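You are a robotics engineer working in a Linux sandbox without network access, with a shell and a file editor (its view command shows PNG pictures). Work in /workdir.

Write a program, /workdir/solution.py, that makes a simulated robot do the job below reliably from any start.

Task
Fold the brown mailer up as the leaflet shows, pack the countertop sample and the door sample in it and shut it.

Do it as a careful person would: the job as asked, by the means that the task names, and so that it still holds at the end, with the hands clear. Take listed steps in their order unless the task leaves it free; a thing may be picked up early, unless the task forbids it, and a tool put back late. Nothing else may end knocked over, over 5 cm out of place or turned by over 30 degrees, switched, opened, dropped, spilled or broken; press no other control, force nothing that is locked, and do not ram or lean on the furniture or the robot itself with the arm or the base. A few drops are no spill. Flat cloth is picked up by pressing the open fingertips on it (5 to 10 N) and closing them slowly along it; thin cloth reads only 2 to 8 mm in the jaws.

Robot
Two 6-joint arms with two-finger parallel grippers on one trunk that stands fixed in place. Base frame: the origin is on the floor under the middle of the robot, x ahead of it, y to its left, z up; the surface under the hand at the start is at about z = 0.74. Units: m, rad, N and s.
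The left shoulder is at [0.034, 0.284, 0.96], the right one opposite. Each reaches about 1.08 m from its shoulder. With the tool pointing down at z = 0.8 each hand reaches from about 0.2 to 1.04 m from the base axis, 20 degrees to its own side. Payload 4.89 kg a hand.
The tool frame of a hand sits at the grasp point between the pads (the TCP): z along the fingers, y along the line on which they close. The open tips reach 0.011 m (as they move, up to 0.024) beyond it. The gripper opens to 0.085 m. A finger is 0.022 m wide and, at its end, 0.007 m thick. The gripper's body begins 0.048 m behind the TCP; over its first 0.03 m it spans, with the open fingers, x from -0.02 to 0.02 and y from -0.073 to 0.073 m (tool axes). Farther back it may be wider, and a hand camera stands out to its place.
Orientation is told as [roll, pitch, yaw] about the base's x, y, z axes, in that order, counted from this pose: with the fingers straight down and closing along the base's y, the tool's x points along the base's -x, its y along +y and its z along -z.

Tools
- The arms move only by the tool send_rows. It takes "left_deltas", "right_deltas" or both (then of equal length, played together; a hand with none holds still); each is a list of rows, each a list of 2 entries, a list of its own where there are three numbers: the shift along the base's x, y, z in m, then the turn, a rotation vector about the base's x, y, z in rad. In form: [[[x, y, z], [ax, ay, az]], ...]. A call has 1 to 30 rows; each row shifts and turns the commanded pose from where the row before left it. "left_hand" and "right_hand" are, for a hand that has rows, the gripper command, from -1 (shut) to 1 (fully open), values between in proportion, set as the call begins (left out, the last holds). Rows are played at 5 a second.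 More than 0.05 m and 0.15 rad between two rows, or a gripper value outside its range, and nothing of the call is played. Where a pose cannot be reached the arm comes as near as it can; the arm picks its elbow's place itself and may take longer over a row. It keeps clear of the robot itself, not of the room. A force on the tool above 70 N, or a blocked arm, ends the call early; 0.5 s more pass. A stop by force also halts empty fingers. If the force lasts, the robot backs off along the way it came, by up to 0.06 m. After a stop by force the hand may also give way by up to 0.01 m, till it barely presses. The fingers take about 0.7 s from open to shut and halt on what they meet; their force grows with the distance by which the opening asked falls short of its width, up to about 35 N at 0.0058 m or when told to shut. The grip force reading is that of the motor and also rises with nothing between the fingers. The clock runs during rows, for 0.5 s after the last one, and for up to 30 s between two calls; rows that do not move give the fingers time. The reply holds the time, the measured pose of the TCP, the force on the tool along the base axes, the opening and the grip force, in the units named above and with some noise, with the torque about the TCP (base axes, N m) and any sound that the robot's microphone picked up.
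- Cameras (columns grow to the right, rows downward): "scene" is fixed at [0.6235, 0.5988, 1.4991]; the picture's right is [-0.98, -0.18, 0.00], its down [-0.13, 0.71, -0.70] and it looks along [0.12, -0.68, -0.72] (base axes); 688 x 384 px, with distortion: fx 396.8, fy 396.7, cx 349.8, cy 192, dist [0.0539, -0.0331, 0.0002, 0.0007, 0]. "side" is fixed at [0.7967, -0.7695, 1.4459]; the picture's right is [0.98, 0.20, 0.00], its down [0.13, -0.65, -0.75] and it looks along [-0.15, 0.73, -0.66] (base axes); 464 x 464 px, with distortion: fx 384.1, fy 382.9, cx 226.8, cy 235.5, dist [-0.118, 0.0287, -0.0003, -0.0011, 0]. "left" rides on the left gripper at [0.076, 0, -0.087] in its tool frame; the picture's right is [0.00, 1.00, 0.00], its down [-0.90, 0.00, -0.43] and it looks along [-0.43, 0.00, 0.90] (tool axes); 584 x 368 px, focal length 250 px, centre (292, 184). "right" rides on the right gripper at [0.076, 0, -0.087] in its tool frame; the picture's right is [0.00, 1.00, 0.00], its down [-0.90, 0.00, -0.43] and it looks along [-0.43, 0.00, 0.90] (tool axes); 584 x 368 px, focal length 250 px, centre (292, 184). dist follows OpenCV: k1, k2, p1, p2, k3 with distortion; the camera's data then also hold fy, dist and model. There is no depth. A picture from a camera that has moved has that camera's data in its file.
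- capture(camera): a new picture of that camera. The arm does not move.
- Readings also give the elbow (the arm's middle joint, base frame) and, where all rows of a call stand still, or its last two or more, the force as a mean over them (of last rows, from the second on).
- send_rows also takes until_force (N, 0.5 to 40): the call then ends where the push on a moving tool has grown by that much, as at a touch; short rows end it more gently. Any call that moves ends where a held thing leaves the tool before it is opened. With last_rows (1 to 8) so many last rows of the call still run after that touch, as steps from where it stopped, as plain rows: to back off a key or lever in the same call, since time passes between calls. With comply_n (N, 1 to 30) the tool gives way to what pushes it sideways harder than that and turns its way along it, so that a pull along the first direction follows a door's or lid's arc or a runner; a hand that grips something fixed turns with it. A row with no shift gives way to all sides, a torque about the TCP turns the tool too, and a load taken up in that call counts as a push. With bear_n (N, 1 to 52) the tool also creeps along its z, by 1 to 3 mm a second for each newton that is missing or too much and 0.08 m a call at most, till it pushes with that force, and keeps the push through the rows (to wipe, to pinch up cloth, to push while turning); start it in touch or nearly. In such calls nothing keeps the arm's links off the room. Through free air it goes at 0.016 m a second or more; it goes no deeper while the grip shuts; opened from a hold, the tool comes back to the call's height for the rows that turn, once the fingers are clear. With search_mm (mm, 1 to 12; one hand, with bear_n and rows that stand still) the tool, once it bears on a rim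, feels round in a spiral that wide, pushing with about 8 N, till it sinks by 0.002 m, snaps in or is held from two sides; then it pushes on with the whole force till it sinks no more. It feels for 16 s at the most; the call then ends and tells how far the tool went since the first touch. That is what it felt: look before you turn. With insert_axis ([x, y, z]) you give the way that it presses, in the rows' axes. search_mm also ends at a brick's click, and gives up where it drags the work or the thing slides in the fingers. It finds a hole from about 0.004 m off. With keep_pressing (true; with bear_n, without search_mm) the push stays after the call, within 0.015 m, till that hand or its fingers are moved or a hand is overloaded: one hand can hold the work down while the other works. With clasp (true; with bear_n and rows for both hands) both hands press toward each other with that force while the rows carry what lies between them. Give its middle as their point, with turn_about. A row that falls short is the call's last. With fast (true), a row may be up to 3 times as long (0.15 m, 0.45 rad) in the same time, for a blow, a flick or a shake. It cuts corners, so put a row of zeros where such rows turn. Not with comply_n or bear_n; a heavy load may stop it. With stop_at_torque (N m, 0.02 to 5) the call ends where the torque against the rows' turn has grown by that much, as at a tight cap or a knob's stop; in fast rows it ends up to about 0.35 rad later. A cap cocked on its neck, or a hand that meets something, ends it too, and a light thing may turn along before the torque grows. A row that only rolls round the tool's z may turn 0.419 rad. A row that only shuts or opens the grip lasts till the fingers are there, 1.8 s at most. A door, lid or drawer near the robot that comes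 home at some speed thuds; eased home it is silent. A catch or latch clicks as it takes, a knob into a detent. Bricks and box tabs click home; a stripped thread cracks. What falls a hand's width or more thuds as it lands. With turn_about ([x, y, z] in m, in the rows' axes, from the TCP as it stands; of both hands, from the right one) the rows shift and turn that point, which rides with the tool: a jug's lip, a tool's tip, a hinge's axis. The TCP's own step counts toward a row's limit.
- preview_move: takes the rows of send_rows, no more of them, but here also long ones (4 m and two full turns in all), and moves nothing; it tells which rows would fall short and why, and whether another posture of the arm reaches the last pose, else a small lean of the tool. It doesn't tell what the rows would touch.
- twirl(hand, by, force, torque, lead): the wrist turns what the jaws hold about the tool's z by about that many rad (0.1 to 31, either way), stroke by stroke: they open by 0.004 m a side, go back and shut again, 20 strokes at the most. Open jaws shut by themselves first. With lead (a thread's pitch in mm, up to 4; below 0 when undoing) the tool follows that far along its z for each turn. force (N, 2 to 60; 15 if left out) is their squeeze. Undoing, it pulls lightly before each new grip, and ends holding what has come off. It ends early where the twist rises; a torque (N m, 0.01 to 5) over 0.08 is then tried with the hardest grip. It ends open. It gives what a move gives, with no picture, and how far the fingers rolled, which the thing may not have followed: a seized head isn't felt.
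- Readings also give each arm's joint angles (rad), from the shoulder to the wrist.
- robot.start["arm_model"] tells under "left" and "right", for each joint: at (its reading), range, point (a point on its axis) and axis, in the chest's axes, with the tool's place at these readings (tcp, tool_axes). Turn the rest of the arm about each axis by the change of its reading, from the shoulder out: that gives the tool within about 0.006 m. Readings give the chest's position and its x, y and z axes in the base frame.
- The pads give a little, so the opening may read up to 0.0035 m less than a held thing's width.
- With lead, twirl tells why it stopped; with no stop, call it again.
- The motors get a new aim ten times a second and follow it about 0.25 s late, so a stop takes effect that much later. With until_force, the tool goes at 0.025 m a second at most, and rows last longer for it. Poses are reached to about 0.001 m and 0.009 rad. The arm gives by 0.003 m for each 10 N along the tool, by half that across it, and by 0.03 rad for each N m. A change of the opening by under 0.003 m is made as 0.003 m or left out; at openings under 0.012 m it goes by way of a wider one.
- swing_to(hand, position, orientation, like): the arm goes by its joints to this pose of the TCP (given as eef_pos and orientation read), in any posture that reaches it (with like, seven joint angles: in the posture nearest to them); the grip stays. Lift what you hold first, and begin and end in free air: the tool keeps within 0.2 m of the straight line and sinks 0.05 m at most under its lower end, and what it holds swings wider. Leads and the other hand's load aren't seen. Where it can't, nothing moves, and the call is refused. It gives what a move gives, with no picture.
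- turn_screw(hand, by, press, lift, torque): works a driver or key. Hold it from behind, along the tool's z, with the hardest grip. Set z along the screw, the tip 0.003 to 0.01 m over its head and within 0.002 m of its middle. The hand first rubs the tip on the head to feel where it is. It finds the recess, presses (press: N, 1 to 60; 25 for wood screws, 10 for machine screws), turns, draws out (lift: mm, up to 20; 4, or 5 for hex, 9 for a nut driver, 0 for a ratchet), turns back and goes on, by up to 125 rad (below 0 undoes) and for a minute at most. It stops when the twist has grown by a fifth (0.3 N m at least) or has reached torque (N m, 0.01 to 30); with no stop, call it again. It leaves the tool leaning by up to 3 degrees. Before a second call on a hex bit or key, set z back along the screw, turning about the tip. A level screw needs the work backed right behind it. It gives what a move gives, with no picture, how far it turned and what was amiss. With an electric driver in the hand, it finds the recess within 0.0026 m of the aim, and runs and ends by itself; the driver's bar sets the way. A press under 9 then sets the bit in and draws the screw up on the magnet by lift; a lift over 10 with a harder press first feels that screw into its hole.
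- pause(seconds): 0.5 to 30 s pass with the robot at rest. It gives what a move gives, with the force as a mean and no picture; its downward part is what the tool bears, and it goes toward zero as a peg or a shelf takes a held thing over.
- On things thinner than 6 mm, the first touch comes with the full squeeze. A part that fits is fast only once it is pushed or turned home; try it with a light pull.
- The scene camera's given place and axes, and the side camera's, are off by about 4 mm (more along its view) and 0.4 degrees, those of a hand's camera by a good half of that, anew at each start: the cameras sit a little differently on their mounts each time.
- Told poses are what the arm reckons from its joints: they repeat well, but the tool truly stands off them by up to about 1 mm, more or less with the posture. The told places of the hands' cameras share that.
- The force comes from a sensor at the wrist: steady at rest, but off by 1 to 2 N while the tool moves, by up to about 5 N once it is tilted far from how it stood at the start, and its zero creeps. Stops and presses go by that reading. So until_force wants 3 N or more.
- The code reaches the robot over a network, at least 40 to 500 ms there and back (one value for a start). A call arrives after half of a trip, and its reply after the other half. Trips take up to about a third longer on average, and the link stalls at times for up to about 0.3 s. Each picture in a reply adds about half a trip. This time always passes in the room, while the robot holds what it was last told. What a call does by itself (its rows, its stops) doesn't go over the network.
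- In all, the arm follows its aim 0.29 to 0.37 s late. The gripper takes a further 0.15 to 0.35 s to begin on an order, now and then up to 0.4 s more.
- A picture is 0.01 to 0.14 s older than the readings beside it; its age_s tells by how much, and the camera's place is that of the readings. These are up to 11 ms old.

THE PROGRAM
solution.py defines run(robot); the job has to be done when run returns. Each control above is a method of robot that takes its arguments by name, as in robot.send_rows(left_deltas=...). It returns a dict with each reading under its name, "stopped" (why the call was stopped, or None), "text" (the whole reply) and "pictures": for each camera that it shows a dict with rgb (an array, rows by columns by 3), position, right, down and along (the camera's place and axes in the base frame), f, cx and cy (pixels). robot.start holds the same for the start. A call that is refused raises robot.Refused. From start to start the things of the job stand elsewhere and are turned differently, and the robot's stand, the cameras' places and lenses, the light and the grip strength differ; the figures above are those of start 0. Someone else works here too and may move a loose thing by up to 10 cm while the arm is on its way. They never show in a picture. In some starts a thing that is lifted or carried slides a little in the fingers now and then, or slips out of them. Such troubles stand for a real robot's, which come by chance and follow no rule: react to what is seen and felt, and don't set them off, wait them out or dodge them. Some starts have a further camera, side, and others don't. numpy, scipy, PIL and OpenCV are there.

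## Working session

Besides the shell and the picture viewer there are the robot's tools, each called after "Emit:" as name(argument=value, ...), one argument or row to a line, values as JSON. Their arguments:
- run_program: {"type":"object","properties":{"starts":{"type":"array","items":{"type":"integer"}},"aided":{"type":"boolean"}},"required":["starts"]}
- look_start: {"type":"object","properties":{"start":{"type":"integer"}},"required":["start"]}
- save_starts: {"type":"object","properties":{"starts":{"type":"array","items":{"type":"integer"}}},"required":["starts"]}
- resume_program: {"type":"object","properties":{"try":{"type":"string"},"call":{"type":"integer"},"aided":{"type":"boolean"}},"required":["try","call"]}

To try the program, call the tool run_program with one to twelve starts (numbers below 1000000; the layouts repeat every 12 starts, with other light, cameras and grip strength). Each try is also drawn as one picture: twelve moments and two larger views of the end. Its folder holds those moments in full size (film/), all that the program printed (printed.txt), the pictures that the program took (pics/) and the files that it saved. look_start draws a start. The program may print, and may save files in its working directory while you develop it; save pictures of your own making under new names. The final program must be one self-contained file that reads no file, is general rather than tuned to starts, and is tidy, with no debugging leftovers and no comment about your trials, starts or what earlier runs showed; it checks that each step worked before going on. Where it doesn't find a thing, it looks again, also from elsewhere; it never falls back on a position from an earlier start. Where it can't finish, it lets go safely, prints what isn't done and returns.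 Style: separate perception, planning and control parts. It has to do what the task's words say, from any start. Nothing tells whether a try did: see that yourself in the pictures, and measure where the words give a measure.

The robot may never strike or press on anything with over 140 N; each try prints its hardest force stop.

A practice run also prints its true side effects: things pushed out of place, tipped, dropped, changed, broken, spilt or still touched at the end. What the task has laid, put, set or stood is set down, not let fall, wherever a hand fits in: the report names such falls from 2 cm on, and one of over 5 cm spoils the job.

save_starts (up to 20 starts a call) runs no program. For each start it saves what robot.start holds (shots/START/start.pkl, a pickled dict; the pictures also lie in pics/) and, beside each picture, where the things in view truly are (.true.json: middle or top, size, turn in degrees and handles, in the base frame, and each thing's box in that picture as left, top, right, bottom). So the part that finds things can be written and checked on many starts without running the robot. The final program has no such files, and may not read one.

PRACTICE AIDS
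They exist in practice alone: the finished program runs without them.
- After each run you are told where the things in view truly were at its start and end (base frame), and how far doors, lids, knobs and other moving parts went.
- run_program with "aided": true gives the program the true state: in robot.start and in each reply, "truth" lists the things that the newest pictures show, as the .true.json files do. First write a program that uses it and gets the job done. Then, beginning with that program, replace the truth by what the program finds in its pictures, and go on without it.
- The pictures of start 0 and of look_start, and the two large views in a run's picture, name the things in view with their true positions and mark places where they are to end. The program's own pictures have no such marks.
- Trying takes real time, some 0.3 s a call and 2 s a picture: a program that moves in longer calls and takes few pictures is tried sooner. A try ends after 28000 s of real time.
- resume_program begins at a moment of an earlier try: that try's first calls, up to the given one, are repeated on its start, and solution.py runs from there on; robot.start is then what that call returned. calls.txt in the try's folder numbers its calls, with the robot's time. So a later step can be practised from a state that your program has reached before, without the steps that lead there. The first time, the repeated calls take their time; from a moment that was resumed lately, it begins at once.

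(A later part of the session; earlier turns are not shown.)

```bash
cd /workdir; cat src/5_job.py
```

```text
# ======================================================================================
# The job
# ======================================================================================

WALLS = {1: "back wall", -1: "front wall"}
EARS = {1: "back ear", -1: "front ear"}
SQUARE = {name: 90.0 for name in PANELS if name.endswith(("wall", "top", "ear"))}


class Job:
    """Does the steps in the leaflet's order and looks after each whether it worked."""

    def __init__(self, robot):
        self.robot, self.arms, self.reach = robot, Arms(robot), Reach(robot.start)
        self.mounts = {hand: np.zeros(6) for hand in HANDS}
        self.box = self.table = self.skills = None
        self.samples, self.views = {}, []

    # ---- Looking ----

    def view(self, hand):
        """A picture from a hand at rest; its moves count anew from here."""
        self.arms.settle(hand)
        return View(self.arms.picture(hand), self.mounts[hand], self.arms.pose(hand), self.arms.opening(hand))

    def views_from(self, poses):
        self.arms.move_both({hand: [pose] * 2 for hand, pose in poses.items()}, {hand: FULL_OPENING for hand in poses})
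        return [self.view(hand) for hand in poses]

    def look(self, expected=None, **sight):
        """Find the mailer anew; expected gives the creases that have just been worked."""
        frame = Frame(self.box.world(BLANK_MIDDLE) - self.table.frame.axes @ BLANK_MIDDLE, self.table.frame.yaw)
        self.views = self.views_from({hand: view_pose(frame, hand, **sight) for hand in HANDS})
        self.box = self.read_mailer(self.views, self.box, expected or {})

    def read_mailer(self, views, before, expected):
        box, fit = read_mailer(views, before, expected)
        if share_supported(fit) < 0.62 and max(box.folds.values()) < 20:
            box, fit = spot_blank(views, before.origin[2])
        if share_supported(fit) < 0.5:
            raise Trouble("the mailer is not to be seen")
        return box

    def find_blank(self):
        for x, y in ((540, 30), (640, 200), (640, -170)):
            views = self.views_from({hand: Pose(vec(x, y + side * 220, TABLE_HEIGHT + 340), ry(-8) @ DOWN)
                                     for hand, side in SIDE.items()})
            blank, fit = spot_blank(views, TABLE_HEIGHT)
            if share_supported(fit) > 0.42:
                return blank, views
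        raise Trouble("the flat mailer was not found")

    def feel_table(self, blank):
        """The height of the table top as each hand feels it through the blank."""
        arms, middle, felt = self.arms, Frame(blank.world((15, 0, 0)), 0), {}
        arms.move_both({hand: [middle.tips_at((0, side * 105, z), DOWN) for z in (60, 14)]
                        for hand, side in SIDE.items()}, {hand: 0 for hand in HANDS})
        for hand in HANDS:
            if arms.move(hand, raised(arms.aim[hand], -35), step=2.5, until_force=5):
                felt[hand] = arms.pose(hand).p[2] - tip_length(0) - CARD
        for hand in HANDS:
            arms.lift_off(hand, 20)
        if len(felt) < 2:
            raise Trouble("the table was not felt")
        return felt

    def survey_once(self):
        blank, views = self.find_blank()
        felt = self.feel_table(blank)
        height = np.mean(list(felt.values()))
        x, y, _ = blank.world(BLANK_MIDDLE)
        frame = Frame((min(x, 720) - 50, y, height), 0)
        views += self.views_from({hand: view_pose(frame, hand) for hand in HANDS})
        for roll, apart in ((-80, 170), (80, 210)):
            views += self.views_from({hand: Pose(frame.world((50, side * apart, 310)), rz(side * roll) @ DOWN)
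                                      for hand, side in SIDE.items()})
        box, _ = calibrate(views, self.mounts, Mailer((*blank.origin[:2], height), blank.yaw))
        edge = find_table_edge(views[4:], box)
        first, last = (refine_mailer(pair, box, {}, 0.01)[1] for pair in (views[:2], views[-2:]))
        if edge is None or min(share_supported(first), share_supported(last)) < 0.55:
            raise Trouble("the pictures of the blank and the table do not agree")
        self.box, self.samples = box, spot_samples(views, edge)
        self.table = map_table(views, edge, box, self.samples.values(),
                               {hand: z - height for hand, z in felt.items()})
        self.skills = Skills(self.arms, self.table)

    def survey(self):
        """Find the blank, the table and the samples, and calibrate the cameras on the way."""
        if not any(self.attempt("survey the table", self.survey_once) for _ in range(3)):
            raise Trouble("could not make out the mailer on the table")

    def find_sample(self, name):
        """Search the table for a sample from several places."""
        frame = Frame(self.table.frame.world((0, self.table.frame.local(self.box.origin)[1], 0)), self.table.frame.yaw)
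        for u, v, pitch in ((60, 250, 8), (170, 230, 0), (-20, 330, 15), (120, 150, 10)):
            views = self.views_from({hand: frame.tips_at((u, side * v, 290), ry(-pitch) @ DOWN)
                                     for hand, side in SIDE.items()})
            found = spot_samples(views, self.table.frame)
            self.samples.update(found)
            if name in found:
                return
        raise Trouble(f"the {name} was not found")

    # ---- Trying ----

    def attempt(self, what, work, *arguments):
        """Do a piece of work; if it breaks off, get the hands free and tell so."""
        try:
            work(*arguments)
        except Trouble as trouble:
            print(f"{what}: {trouble}")
            back_away(self.arms)
            return False
        return True

    def step(self, what, work, expected, done, **sight):
        """Work on the mailer and look, again and again till the look shows it done."""
        for _ in range(3):
            self.attempt(what, work)
            self.look(expected, **sight)
            if done(self.box.folds):
                return
        raise Trouble(f"could not {what}")

    # ---- Samples ----

    def detour(self, pose, height):
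        """Poses that lead from beside the box round the standing wing to a place on the table."""
        box = self.box
        if box.folds["back wall"] < 20:
            return [Pose(vec(*pose.p[:2], box.origin[2] + height), pose.R)] * 2
        u, v, _ = box.local(pose.p)
        wide = np.sign(v) * max(abs(v), 225)
        return [Pose(box.world((-30, np.sign(v) * 215, height)), box.axes @ ry(-13) @ DOWN),
                Pose(box.world((u, wide, height)), pose.R)]

    def grasp_for(self, name):
        others = [sample for other, sample in self.samples.items() if other != name]
        return plan_grasp(self.reach, self.arms.joints(), self.table, self.box, self.samples[name], others)

    def pick(self, name):
        """Look at a sample from close by, take it and lift it a little; gives the grasp."""
        arms = self.arms
        for _ in range(4):
            if name not in self.samples:
                self.find_sample(name)
                self.look()
            grasp = self.grasp_for(name)
            if grasp is None:
                raise Trouble(f"there is no room to grip the {name}")
            hand, hover = grasp.hand, backed_off(grasp.pose, HOVER)
            self.skills.stand_aside(OTHER[hand], self.box.origin, hover.p)
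            arms.move(hand, *self.detour(hover, 170), hover, hover, opening=FULL_OPENING)
            seen = spot_samples([self.view(hand)], self.samples.pop(name), (-160, 160), (-160, 160), 4)
            self.samples.update({name: seen[name]} if name in seen else {})
            closer = self.grasp_for(name) if name in seen else None
            if closer is None or closer.hand != hand or np.linalg.norm(closer.pose.p - grasp.pose.p) > 25:
                arms.move(hand, *self.detour(hover, 170)[::-1])
                continue
            arms.move(hand, raised(closer.pose, 70))
            del self.samples[name]
            self.skills.grip_sample(hand, closer.pose)
            closer = self.check_hold(name, closer)
            self.skills.lift_sample(hand)
            return closer
        raise Trouble(f"the {name} could not be taken")

    def check_hold(self, name, grasp):
        """The grasp as it is now; the sample may have slid in the fingers."""
        self.arms.wait(grasp.hand, 1)
        held, share = refine_held(self.view(grasp.hand), name, self.arms.pose(grasp.hand), grasp.held)
        slide, _, sink = (held.p - grasp.held.p) @ grasp.held.R
        tip = np.degrees(np.linalg.norm(turn_between(grasp.held.R, held.R)))
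        if share < 0.4 or abs(slide) > 22 or tip > 25:
            raise Trouble(f"the {name} does not sit well in the fingers")
        return grasp._replace(held=held) if abs(slide) > 4.5 or sink < -7 or tip > 4 else grasp

    def park(self, name, avoid):
        """Move a sample to a free place on the table."""
        grasp = self.pick(name)
        hand, others = grasp.hand, list(self.samples.values())
        origin = Frame(grasp.pose.p + grasp.pose.R @ grasp.held.p, heading(grasp.pose.R @ grasp.held.R[:, 0]))
        for place in parking_places(self.table, avoid, origin, others)[:40]:
            pose = carrying(grasp.held, place)
            if (room_at(self.table, pose, self.box, others) > 5
                    and self.reach.allows(self.arms.joints(), {hand: [raised(pose, 32), pose]})):
                break
        else:
            raise Trouble(f"there is no free place for the {name}")
        way = np.linspace(origin.origin, place.origin)
        height = 32 if any(np.linalg.norm(way - other.origin, axis=1).min() < 120 for other in others) else 14
        self.arms.move(hand, raised(grasp.pose, height), raised(pose, height), step=25)
        set_down(self.arms, carrying(self.check_hold(name, grasp).held, place))
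        self.arms.move(hand, raised(pose, 130))
        self.samples[name] = place

    def is_packed(self, name):
        return name in self.samples and lies_inside(self.box, self.samples[name])

    def put_in(self, name):
        """Carry a sample over the side wall and set it down beside what is in the box."""
        reseating = self.is_packed(name)
        grasp = self.pick(name)
        arms, box, hand = self.arms, self.box, grasp.hand
        taken = [box.local(self.samples[other].origin)[1] for other in SAMPLE_PLATES if self.is_packed(other)]
        place = Frame(box.world((2, -23 * (np.sign(taken[0]) if taken else SIDE[hand]), CARD)), box.yaw)

        def at(u, v, z):
            pose = carrying(grasp.held, place)
            return box.shifted(pose, u, 0 if v is None else v - box.local(pose.p)[1], z)

        if not reseating:
            side = np.sign(box.local(grasp.pose.p)[1])
            _, out = self.detour(grasp.pose, grasp.pose.p[2] - box.origin[2] + 32)
            arms.move(hand, raised(grasp.pose, 32), out, at(-14, side * 215, 30), step=30)
            grasp = self.check_hold(name, grasp)
            arms.move(hand, at(-14, side * 175, 82), at(-14, None, 82), at(0, None, 78), step=25)
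            grasp = self.check_hold(name, grasp)
        arms.move(hand, at(0, None, 14 if reseating else 72), step=10)
        set_down(arms, at(0, None, 0))
        self.skills.shift(box, hand, -15, 0, 70)

    # ---- The leaflet's steps ----

    def clear_and_slide(self, goal):
        """Take the samples out of the blank's way, or else make the next stroke."""
        avoid = keep_out(self.table, [self.box] + blank_route(self.table, self.box, goal))
        for name in SAMPLE_PLATES:
            if name not in self.samples:
                self.find_sample(name)
        in_the_way = samples_on(self.table, avoid, self.samples)
        if in_the_way:
            self.park(min(in_the_way, key=lambda name: self.grasp_for(name) is None), avoid)
            return
        stroke = plan_slide(self.reach, self.arms.joints(), self.table, self.box, goal)
        if stroke is None:
            raise Trouble("the blank's corners are out of reach")
        self.skills.slide_blank(stroke)
        self.box = stroke.end

    def lay_out(self):
        """Bring the flat blank to the work place and have the room round it free."""
        goal = work_place(self.table, self.box)
        for _ in range(16):
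            if ((np.abs(off_place(goal, self.box)) < (4, 20, 1.5)).all()
                    and not samples_on(self.table, keep_out(self.table, [goal]), self.samples)):
                return
            self.attempt("lay the blank out", self.clear_and_slide, goal)
            self.look()
            self.samples.update(spot_samples(self.views, self.table.frame))
        raise Trouble("could not bring the blank to the table's edge")

    def raise_walls(self):
        skills = self.skills

        def raise_back():
            if self.box.folds["back wall"] < 15:
                self.lay_out()
            skills.raise_back(self.box)

        self.step("raise the back wall", raise_back,
                  {"back wall": 56, "lid": 0}, lambda folds: folds["back wall"] > 46)
        self.step("raise the front wall", lambda: skills.raise_front(self.box),
                  {"front wall": 48}, lambda folds: folds["front wall"] > 38)
        for end, wall in WALLS.items():
            self.step(f"crease the {wall}", lambda: skills.crease_wall(self.box, end),
                      {wall: 83, **{f"{hand} {EARS[end]}": -14 for hand in HANDS}},
                      lambda folds: folds[wall] >= 76)

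    def fold_ears(self, hand):
        ears = {end: f"{hand} {ear}" for end, ear in EARS.items()}

        def work():
            self.skills.pin_base(self.box, hand)
            for end, ear in ears.items():
                if self.box.folds[ear] < 72:
                    self.skills.fold_ear(self.box, hand, end)
            self.skills.unpin_base(self.box, hand)

        self.step(f"fold the {hand} ears", work,
                  {**{ear: 87 for ear in ears.values()}, **{wall: 73 for wall in WALLS.values()}},
                  lambda folds: min(folds[ear] for ear in ears.values()) >= 72)

    def square_up(self, goal, tolerance):
        """Have the mailer at a place with its front and back wall upright."""
        def done(folds):
            return ((np.abs(off_place(goal, self.box)) < tolerance).all()
                    and min(folds[wall] for wall in WALLS.values()) > 76)

        def work():
            self.skills.slide_box(self.box, goal)
            self.box = Mailer(goal.origin, goal.yaw, self.box.folds)

        if not done(self.box.folds):
            self.step("square the mailer up", work, {wall: 85 for wall in WALLS.values()}, done)

    def roll_side(self, hand):
        def rolled(folds):
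            return folds[hand + " outer wall"] > 82 and folds[hand + " wall top"] + folds[hand + " inner wall"] > 145

        def work():
            if not rolled(self.box.folds):
                self.square_up(work_place(self.table, self.box), (5, 25, 2.5))
                self.skills.pin_base(self.box, hand)
                self.skills.roll_side(self.box, hand)
            self.skills.seat_tabs(self.box, hand)

        clicks = self.arms.clicks
        self.step(f"roll the {hand} side wall in", work,
                  {name: 90 for name in SQUARE if not name.startswith(OTHER[hand])},
                  lambda folds: rolled(folds) and self.arms.clicks >= clicks + 2)
        self.box = self.box.folded({name: 90 for name in SQUARE if name.startswith(hand)})

    def draw_in(self):
        """Slide the box fully onto the table."""
        edge = self.table.frame
        u, v = max(90, 650 - edge.origin[0]), edge.local(self.box.origin)[1]
        self.square_up(Frame(edge.world((u, v, 0)), edge.yaw), (20, 30, 5))

    def look_inside(self):
        self.look()
        self.samples = {name: sample for name, sample in self.samples.items() if not self.is_packed(name)}
        self.samples.update(samples_inside(self.views, self.box))

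    def pack_sample(self, name):
        """A sample that has slipped into the box is set down anew, if the fingers fit beside it."""
        for _ in range(5):
            set_down = self.attempt(f"pack the {name}", self.put_in, name)
            self.look_inside()
            if self.is_packed(name) and (set_down or self.grasp_for(name) is None):
                return
        raise Trouble(f"could not pack the {name}")

    def pack(self):
        first, second = sorted(SAMPLE_PLATES, key=lambda name: name in self.samples and not self.grasp_for(name))
        self.pack_sample(first)
        for _ in range(3):
            if self.is_packed(first) and abs(self.box.local(self.samples[first].origin)[1]) < 49:
                self.attempt("make room in the box", self.skills.push_aside, self.box, self.samples[first])
                self.look_inside()
        self.pack_sample(second)
        if not self.is_packed(first):
            raise Trouble(f"the {first} is not to be seen in the box")

    def shut(self):
        skills, tall = self.skills, {"target": (20, 0, 100), "distance": 380, "pitch": 22}
        self.look({"lid": 0, "tuck flap": 0, "left wing": 0, "right wing": 0}, **tall)
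        self.step("crease the tuck flap", lambda: skills.crease_flap(self.box),
                  {"tuck flap": 42, "lid": 0}, lambda folds: folds["tuck flap"] > 27, **tall)

        def wings_in(folds):
            return min(folds[hand + " wing"] for hand in HANDS) > 75 and folds["lid"] > 35

        def tuck():
            holding = not wings_in(self.box.folds)
            if holding:
                skills.fold_wings(self.box)
            skills.tuck_flap(self.box, holding)

        self.step("tuck the wings and the flap in", tuck,
                  {"lid": 66, "tuck flap": 103, "left wing": 89, "right wing": 89},
                  lambda folds: wings_in(folds) and folds["lid"] > 61 and folds["lid"] + folds["tuck flap"] > 160)
        self.box = self.box.folded({hand + " wing": 89 for hand in HANDS})
        self.step("shut the lid", lambda: skills.press_lid(self.box), {"lid": 90, "tuck flap": 89},
                  lambda folds: folds["lid"] + folds["back wall"] > 175 and folds["tuck flap"] > 75)

    def stages(self):
        return [("find the mailer", self.survey),
                ("lay the blank at the table's edge", self.lay_out),
                ("raise the front and back wall", self.raise_walls),
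                ("fold the right ears", lambda: self.fold_ears("right")),
                ("fold the left ears", lambda: self.fold_ears("left")),
                ("roll the left side", lambda: self.roll_side("left")),
                ("roll the right side", lambda: self.roll_side("right")),
                ("slide the box onto the table", self.draw_in),
                ("pack the samples", self.pack),
                ("shut the lid", self.shut)]

    def run(self):
        stages = self.stages()
        for k, (_, stage) in enumerate(stages):
            try:
                stage()
            except Trouble as trouble:
                back_away(self.arms)
                print(f"Stopped: {trouble}.")
                print("Not done: " + "; ".join(name for name, _ in stages[k:]) + ".")
                return
        print("The mailer is folded, packed and shut.")


def run(robot):
    Job(robot).run()
```

```bash
cd /workdir; ls runs | tail -12; ls runs/040_start34; cat runs/040_start34/printed.txt | head -40; cat dev/aid.py | head -150; cat mk
```

```text
038_start1
038_start2
038_start3
038_start6
039_start16
039_start17
039_start19
039_start22
040_start28
040_start29
040_start31
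040_start34
calls.txt
film
film.png
log.txt
looks.pkl
pics
printed.txt
rec.pkl
solution.py
state.pkl
The mailer is folded, packed and shut.


# ---- practice only: logging, recording, truth ----
import pickle as _pk, sys as _sys, zlib as _zl, base64 as _b64, traceback as _tb, time as _time
np.set_printoptions(precision=1, suppress=True, linewidth=250)
_log = open('log.txt', 'w'); _truth = {}; _now = {}
_print = print
def say(*a): _log.write(' '.join(str(x) for x in a) + '\n'); _log.flush()
def print(*a): _print(*a); say('!!', *a)
_SH = {'left': 'L', 'right': 'R', 'front': 'F', 'back': 'B', 'inner': 'i', 'outer': 'o', 'wall': 'w', 'top': 't', 'ear': 'e', 'wing': 'wg', 'tuck': ''}
def _short(n): return ''.join(_SH.get(w, w) for w in n.split())
def _key(n): return 'brown mailer' + ('' if n == 'base' else ' ' + n.replace('wing', 'lid wing'))
def _true_folds(): return {n: _truth[_key(n)]['now'] for n in PANELS if 'now' in _truth.get(_key(n), {})}
def _true_box():
    m = _truth.get('brown mailer')
    return m and Mailer((*vec(*m['centre'][:2]) * 1000, 740), m['yaw'] + 90, _true_folds())
def _fmt(f): return ' '.join('%s=%.0f' % (_short(n), a) for n, a in f.items() if abs(a) >= 1.5)

class Logged:
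    def __init__(s, robot):
        s.r, s.Refused, s.start, s.n, s.job, s.last, s.pos = robot, robot.Refused, robot.start, FIRST_CALL, None, {}, {}
        if 'left_eef_pos' not in s.start: s.start = robot.pause(seconds=0.5); s.n += 1
        s.note(robot.start); s.note(s.start)
    def note(s, r):
        t = r.get('truth') or []
        _now.clear(); _now.update({x['name']: x for x in (t.get('things', []) if isinstance(t, dict) else t)}); _truth.update(_now)
    def where(s):
        f, names = _sys._getframe(2), []
        while f:
            if isinstance(f.f_locals.get('self'), (Skills, Job)) and f.f_code.co_name not in ('shift', 'views_from', 'view'): return f.f_code.co_name
            f = f.f_back
    def capture(s, camera):
        r = s.r.capture(camera=camera); s.n += 1; s.note(r); pic = r['pictures'][camera]; a = s.job.arms
        d = {k: v for k, v in pic.items() if k != 'rgb'}; d['png'] = cv2.imencode('.png', np.ascontiguousarray(pic['rgb']))[1].tobytes()
        with open('rec.pkl', 'ab') as f:
            _pk.dump(dict(tag=s.where(), call=s.n, hand=camera, pic=d, pose=tuple(a.pose(camera)) if camera in HANDS else None, truth=dict(_truth), now=list(_now),
                          opening=a.opening(camera) if camera in HANDS else 0, mount=s.job.mounts.get(camera, np.zeros(6)).copy()), f)
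        return r
    def __getattr__(s, name):
        def call(**a):
            r = getattr(s.r, name)(**a); s.n += 1; s.note(r); box = s.job.box or Frame((0, 0, 740), 0); out = []
            for h in HANDS:
                if h + '_deltas' in a or name != 'send_rows':
                    out.append('%s %s F%s o%.0f' % (h[0], box.local(vec(*r[h + '_eef_pos']) * 1000).round().astype(int), (vec(*r[h + '_wrist_force']) @ box.axes).round().astype(int), r[h + '_opening'] * 1000))
            f = _true_folds(); ch = {n: v for n, v in f.items() if abs(v - s.last.get(n, 0)) >= 2}; s.last.update(ch); mv = []
            for n, t in _now.items():
                if 'centre' in t and 'moves' not in t:
                    p = vec(*vec(*t['centre']) * 1000, t.get('yaw', 0), t.get('tilt', 0))
                    if n in s.pos and np.abs(p - s.pos[n]).max() >= 2: mv.append('%s@%s' % (n.split()[0], p.round().astype(int)))
                    if n not in s.pos or np.abs(p - s.pos[n]).max() >= 2: s.pos[n] = p
            heard = [l for l in r['text'].splitlines() if l.startswith('heard')]
            say(' '.join(('%d %.0fs %s: %s | %s %s %s %s' % (s.n, r['time'], s.where(), ' '.join(out), ' '.join('%s=%.0f' % (_short(n), v) for n, v in ch.items()), ' '.join(mv), ' '.join(heard), 'STOP ' + r['stopped'][:60] if r['stopped'] else '')).split()).replace('[ ', '['))
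            return r
        return call

class Practice(Job):
    def __init__(self, robot):
        robot = Logged(robot); robot.job = self
        if STATE: robot.start = {**_pk.loads(_zl.decompress(_b64.b64decode(STATE)))['start'], **robot.start}
        super().__init__(robot); self.first = 0
        if STATE:
            d = _pk.loads(_zl.decompress(_b64.b64decode(STATE))); self.first = d['stage']
            self.box = Mailer(*d['box']); self.mounts = d['mounts']; self.samples = {n: Frame(*f) for n, f in d['samples'].items()}
            self.table = Table(Frame(*d['frame']), d['free'], d['room'].astype(float), d['touch']); self.skills = Skills(self.arms, self.table)
            self.packed = {n: Frame(*f) for n, f in d.get('packed', {}).items()}
    def save(self, k):
        if not self.table: return
        st = {a: self.robot.start[a] for a in ('arm_model', 'chest position', 'chest axes')}; t = self.table
        with open('state.pkl', 'ab') as f:
            _pk.dump(dict(stage=k, call=self.robot.n, start=st, box=(tuple(self.box.origin), self.box.yaw, self.box.folds), mounts=self.mounts, samples={n: (tuple(f.origin), f.yaw) for n, f in self.samples.items()},
                          packed={n: (tuple(f.origin), f.yaw) for n, f in getattr(self, 'packed', {}).items()},
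                          frame=(tuple(t.frame.origin), t.frame.yaw), free=t.free, room=np.minimum(t.room, 250).astype(np.uint8), touch=t.touch), f)
    def read_mailer(self, views, guess, expected, *more):
        t0 = _time.process_time(); true = _true_box()
        with open('looks.pkl', 'ab') as f: _pk.dump(dict(call=self.robot.n, before=(tuple(guess.origin), guess.yaw, guess.folds), expected=expected), f)
        try: box = super().read_mailer(views, guess, expected, *more)
        except Trouble as e:
            if not (USE_TRUTH and true): raise
            say('   read failed', e); box = guess.folded(expected)
        say('   LOOK %.1fs' % (_time.process_time() - t0), box.origin[:2], '%.1f' % box.yaw, _fmt(box.folds))
        if true:
            say('   err', true.local(box.origin)[:2], '%.1f' % wrap(box.yaw - true.yaw), ' '.join('%s=%.0f(%.0f)' % (_short(n), a, true.folds[n]) for n, a in box.folds.items() if abs(a - true.folds[n]) > 4))
            if USE_TRUTH:
                good = np.linalg.norm(true.local(box.origin)[:2]) < 2.5 and abs(wrap(box.yaw - true.yaw)) < 1.2
                return Mailer((*(box if good else true).origin[:2], guess.origin[2]), (box if good else true).yaw, true.folds)
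        return box
    def check_hold(self, name, grasp):
        global refine_held
        plain = refine_held
        def refine_held(view, name, tool, held):
            got, share = plain(view, name, tool, held); t = _now.get(name)
            true = t and ((vec(*t['centre']) * 1000 - tool.p) @ tool.R - held.p) @ held.R - UP * 9.5
            say('   HELD', (got.p - held.p) @ held.R, np.degrees(turn_between(held.R, got.R))[1].round(1), round(share, 2), 'true', true, t and t.get('tilt'))
            return got, share
        try: return super().check_hold(name, grasp)
        finally: refine_held = plain
    def look_inside(self):
        super().look_inside(); say('   INSIDE', {n[:4]: (self.box.local(f.origin)[:2], round(wrap(f.yaw - self.box.yaw, 180))) for n, f in self.samples.items()})
    def stages(self):
        def wrapped(k, name, stage):
            def go():
                say('==', k, name, 'from call', self.robot.n); self.save(k); stage()
                if k == 0: say('   box', self.box.origin, self.box.yaw, 'edge', self.table.frame.origin, self.table.frame.yaw, self.table.touch, {n: (f.origin[:2], round(f.yaw)) for n, f in self.samples.items()}, 'span', free_span(self.table, self.box))
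                if k == LAST_STAGE: self.save(k + 1)
            return name, go
        return [wrapped(k, *s) for k, s in enumerate(super().stages())][self.first:LAST_STAGE + 1]

def run(robot):
    try: Practice(robot).run()
    except Exception: say(_tb.format_exc()); raise
#!/usr/bin/env python3
"""mk final | mk [truth] [last=K] [from=TRY:STAGE] [extra=dev/file.py]"""
import sys,glob,pickle,zlib,base64
src=''.join(open(f).read() for f in sorted(glob.glob('/workdir/src/*.py')))
a=dict((x.split('=')+[''])[:2] for x in sys.argv[1:])
if 'final' not in a:
    state,first='',0
    if 'from' in a:
        t,k=a['from'].split(':'); f=open(glob.glob('/workdir/runs/'+t+'*')[0]+'/state.pkl','rb')
        while True:
            d=pickle.load(f)
            if d['stage']==int(k): break
        first=d['call']; state=base64.b64encode(zlib.compress(pickle.dumps(d))).decode(); print('resume at call',first)
    src+='\n\nUSE_TRUTH=%s; LAST_STAGE=%s; FIRST_CALL=%d; STATE=%r\n'%('truth' in a,a.get('last',99),first,state)+open('/workdir/dev/aid.py').read()
    if 'extra' in a: src+=open('/workdir/'+a['extra']).read()
compile(src,'solution.py','exec'); open('/workdir/solution.py','w').write(src)
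```

```bash
cd /workdir; for s in 28 29 31 34; do echo == $s; grep -hE "LOOK|HELD|INSIDE|TROUBLE|STAGE" runs/040_start$s/log.txt | cut -c1-200 | head -70 | wc -l; done; grep -hE "LOOK|HELD|INSIDE|TROUBLE|STAGE|err" runs/040_start34/log.txt | cut -c1-220
```

```text
== 28
31
== 29
35
== 31
31
== 34
35
   HELD [ 1.  -0.  -1.7] 0.4 0.93 true [1.4 0.5 0.6] 0
   HELD [ 3.  -0.  -1.7] 0.3 0.98 true [ 2.2 -0.1 -0. ] 0
   LOOK 0.1s [663.4  66.1] 33.8 
   err [1.  0.7] -0.2 
   HELD [-1.5 -0.   0.9] 2.3 0.62 true [-0.4  0.6 -0.1] 0
   HELD [-1.  -0.   0.1] 1.8 0.6 true [ 0.1 -0.  -0.2] 0
   LOOK 0.1s [663.6  66. ] 33.8 
   err [1.  0.5] -0.2 
   LOOK 0.1s [560.   30.1] -1.4 
   err [0.  1.1] -0.4 
   LOOK 0.1s [546.8  29.6] 0.1 
   err [0.8 0.6] 0.1 
   LOOK 0.4s [543.2  28.9] -0.3 Bw=54
   err [0.2 0.9] -0.3 
   LOOK 0.3s [543.7  28. ] 1.2 Fw=47 Bw=53
   err [0.7 0.9] 0.2 
   LOOK 0.4s [541.2  27.7] 1.7 Fw=48 Bw=86 LBe=-19 RBe=-20
   err [0.2 0.7] -0.3 
   LOOK 0.5s [542.1  27.2] 2.5 Fw=83 Bw=85 LBe=-19 LFe=-17 RBe=-20 RFe=-16
   err [0.1 0.2] -0.5 
   LOOK 1.0s [540.   28.1] 2.6 Fw=74 Bw=76 LBe=-19 LFe=-17 RBe=85 RFe=88
   err [-0.9  1.1] -0.4 
   LOOK 1.0s [539.4  27.4] 2.5 Fw=69 Bw=70 LBe=88 LFe=90 RBe=86 RFe=88
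   err [-0.6  0.4] -0.5 
   LOOK 0.4s [545.   29.3] -0.3 Fw=86 Bw=84 LBe=87 LFe=91 RBe=87 RFe=88
   err [-0.   0.3] -0.3 
   LOOK 1.8s [546.8  29.4] -0.5 Fw=88 Bw=89 LBe=98 LFe=100 Low=90 Lwt=86 Liw=94 RBe=86 RFe=86
   err [0.8 1.4] -0.5 LBe=98(90) LFe=100(90) Lwt=86(93) Liw=94(86)
   LOOK 2.1s [548.4  31.1] -0.6 Fw=89 Bw=90 LBe=90 LFe=90 Low=90 Lwt=90 Liw=90 RBe=92 RFe=92 Row=89 Rwt=90 Riw=73
   err [0.4 1.1] -0.6 Riw=73(86)
   LOOK 0.3s [649.7  30.3] 0.5 Fw=91 Bw=90 LBe=90 LFe=90 Low=90 Lwt=90 Liw=90 RBe=90 RFe=90 Row=89 Rwt=90 Riw=90
   err [-0.3  0.3] 0.5 
   LOOK 0.2s [649.7  30.4] 0.5 Fw=91 Bw=90 LBe=90 LFe=90 Low=90 Lwt=90 Liw=90 RBe=90 RFe=90 Row=89 Rwt=90 Riw=90
   err [-0.3  0.4] 0.5 
   HELD [-1.1 -0.  -0.3] 2.3 0.64 true [ 0.3  0.6 -1.4] 0
   HELD [-0.5  0.  -0.7] 1.8 0.67 true [ 0.1 -0.2 -0.4] 0
   HELD [-1.3 -0.  -0.2] 2.6 0.69 true [-0.5  0.2 -1.3] 0
   LOOK 0.2s [649.8  31.1] 0.3 Fw=90 Bw=90 LBe=90 LFe=90 Low=90 Lwt=90 Liw=90 RBe=90 RFe=90 Row=89 Rwt=90 Riw=90
   err [-0.2  1.1] 0.3 
   INSIDE {'door': (array([ -71.7, -342.6]), 89), 'coun': (array([ 1.4, 22.2]), 0)}
   LOOK 0.2s [649.9  31. ] 0.4 Fw=90 Bw=90 LBe=90 LFe=90 Low=90 Lwt=89 Liw=90 RBe=90 RFe=90 Row=89 Rwt=90 Riw=91
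   err [-0.1  1. ] 0.4 Riw=91(86)
   INSIDE {'door': (array([ -72. , -342.4]), 89), 'coun': (array([ 0.6, 59.2]), 2)}
   HELD [-1.2 -0.  -1.9] 0.2 0.86 true [-0.3 -0.4 -0.2] 0
   HELD [ 3.  -0.  -4.2] -1.7 0.68 true [ 0.6  0.4 -0.2] 0
   HELD [-3.1  0.   1.3] 2.0 0.73 true [-0.2  0.7 -1.1] 0
   LOOK 0.2s [649.9  31.1] 0.4 Fw=90 Bw=90 LBe=90 LFe=90 Low=90 Lwt=89 Liw=90 RBe=90 RFe=90 Row=89 Rwt=90 Riw=91
   err [-0.1  1.1] 0.4 Riw=91(86)
   INSIDE {'door': (array([  2.1, -22.4]), -1), 'coun': (array([ 0.7, 59.2]), 1)}
   LOOK 0.5s [650.5  30.6] 0.2 Fw=90 Bw=90 LBe=90 LFe=90 Low=89 Lwt=89 Liw=89 RBe=90 RFe=90 Rwg=-2 Row=89 Rwt=90 Riw=91
   err [0.5 0.6] 0.2 Riw=91(86)
   LOOK 0.6s [650.6  31.7] 0.1 Fw=90 Bw=91 flap=40 LBe=90 LFe=90 Low=90 Lwt=89 Liw=89 RBe=90 RFe=90 Rwg=-2 Row=89 Rwt=90 Riw=91
   err [0.6 0.7] 0.1 Lwt=89(93) Riw=91(86)
   LOOK 1.7s [652.1  32.5] 0.2 Fw=91 Bw=92 lid=66 flap=101 LBe=90 LFe=90 Lwg=87 Low=90 Lwt=88 Liw=89 RBe=90 RFe=90 Rwg=108 Row=90 Rwt=90 Riw=91
   err [0.1 0.5] 0.2 Rwg=108(89)
   LOOK 0.5s [652.  31.] -0.1 Fw=87 Bw=91 lid=94 flap=81 LBe=90 LFe=90 Lwg=89 Low=94 Lwt=88 Liw=89 RBe=90 RFe=90 Rwg=89 Row=90 Rwt=90 Riw=91
   err [-0. -1.] -0.1 flap=81(88) Low=94(90)
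```

```bash
cd /workdir; ./mk
```

```text
(no output)
```

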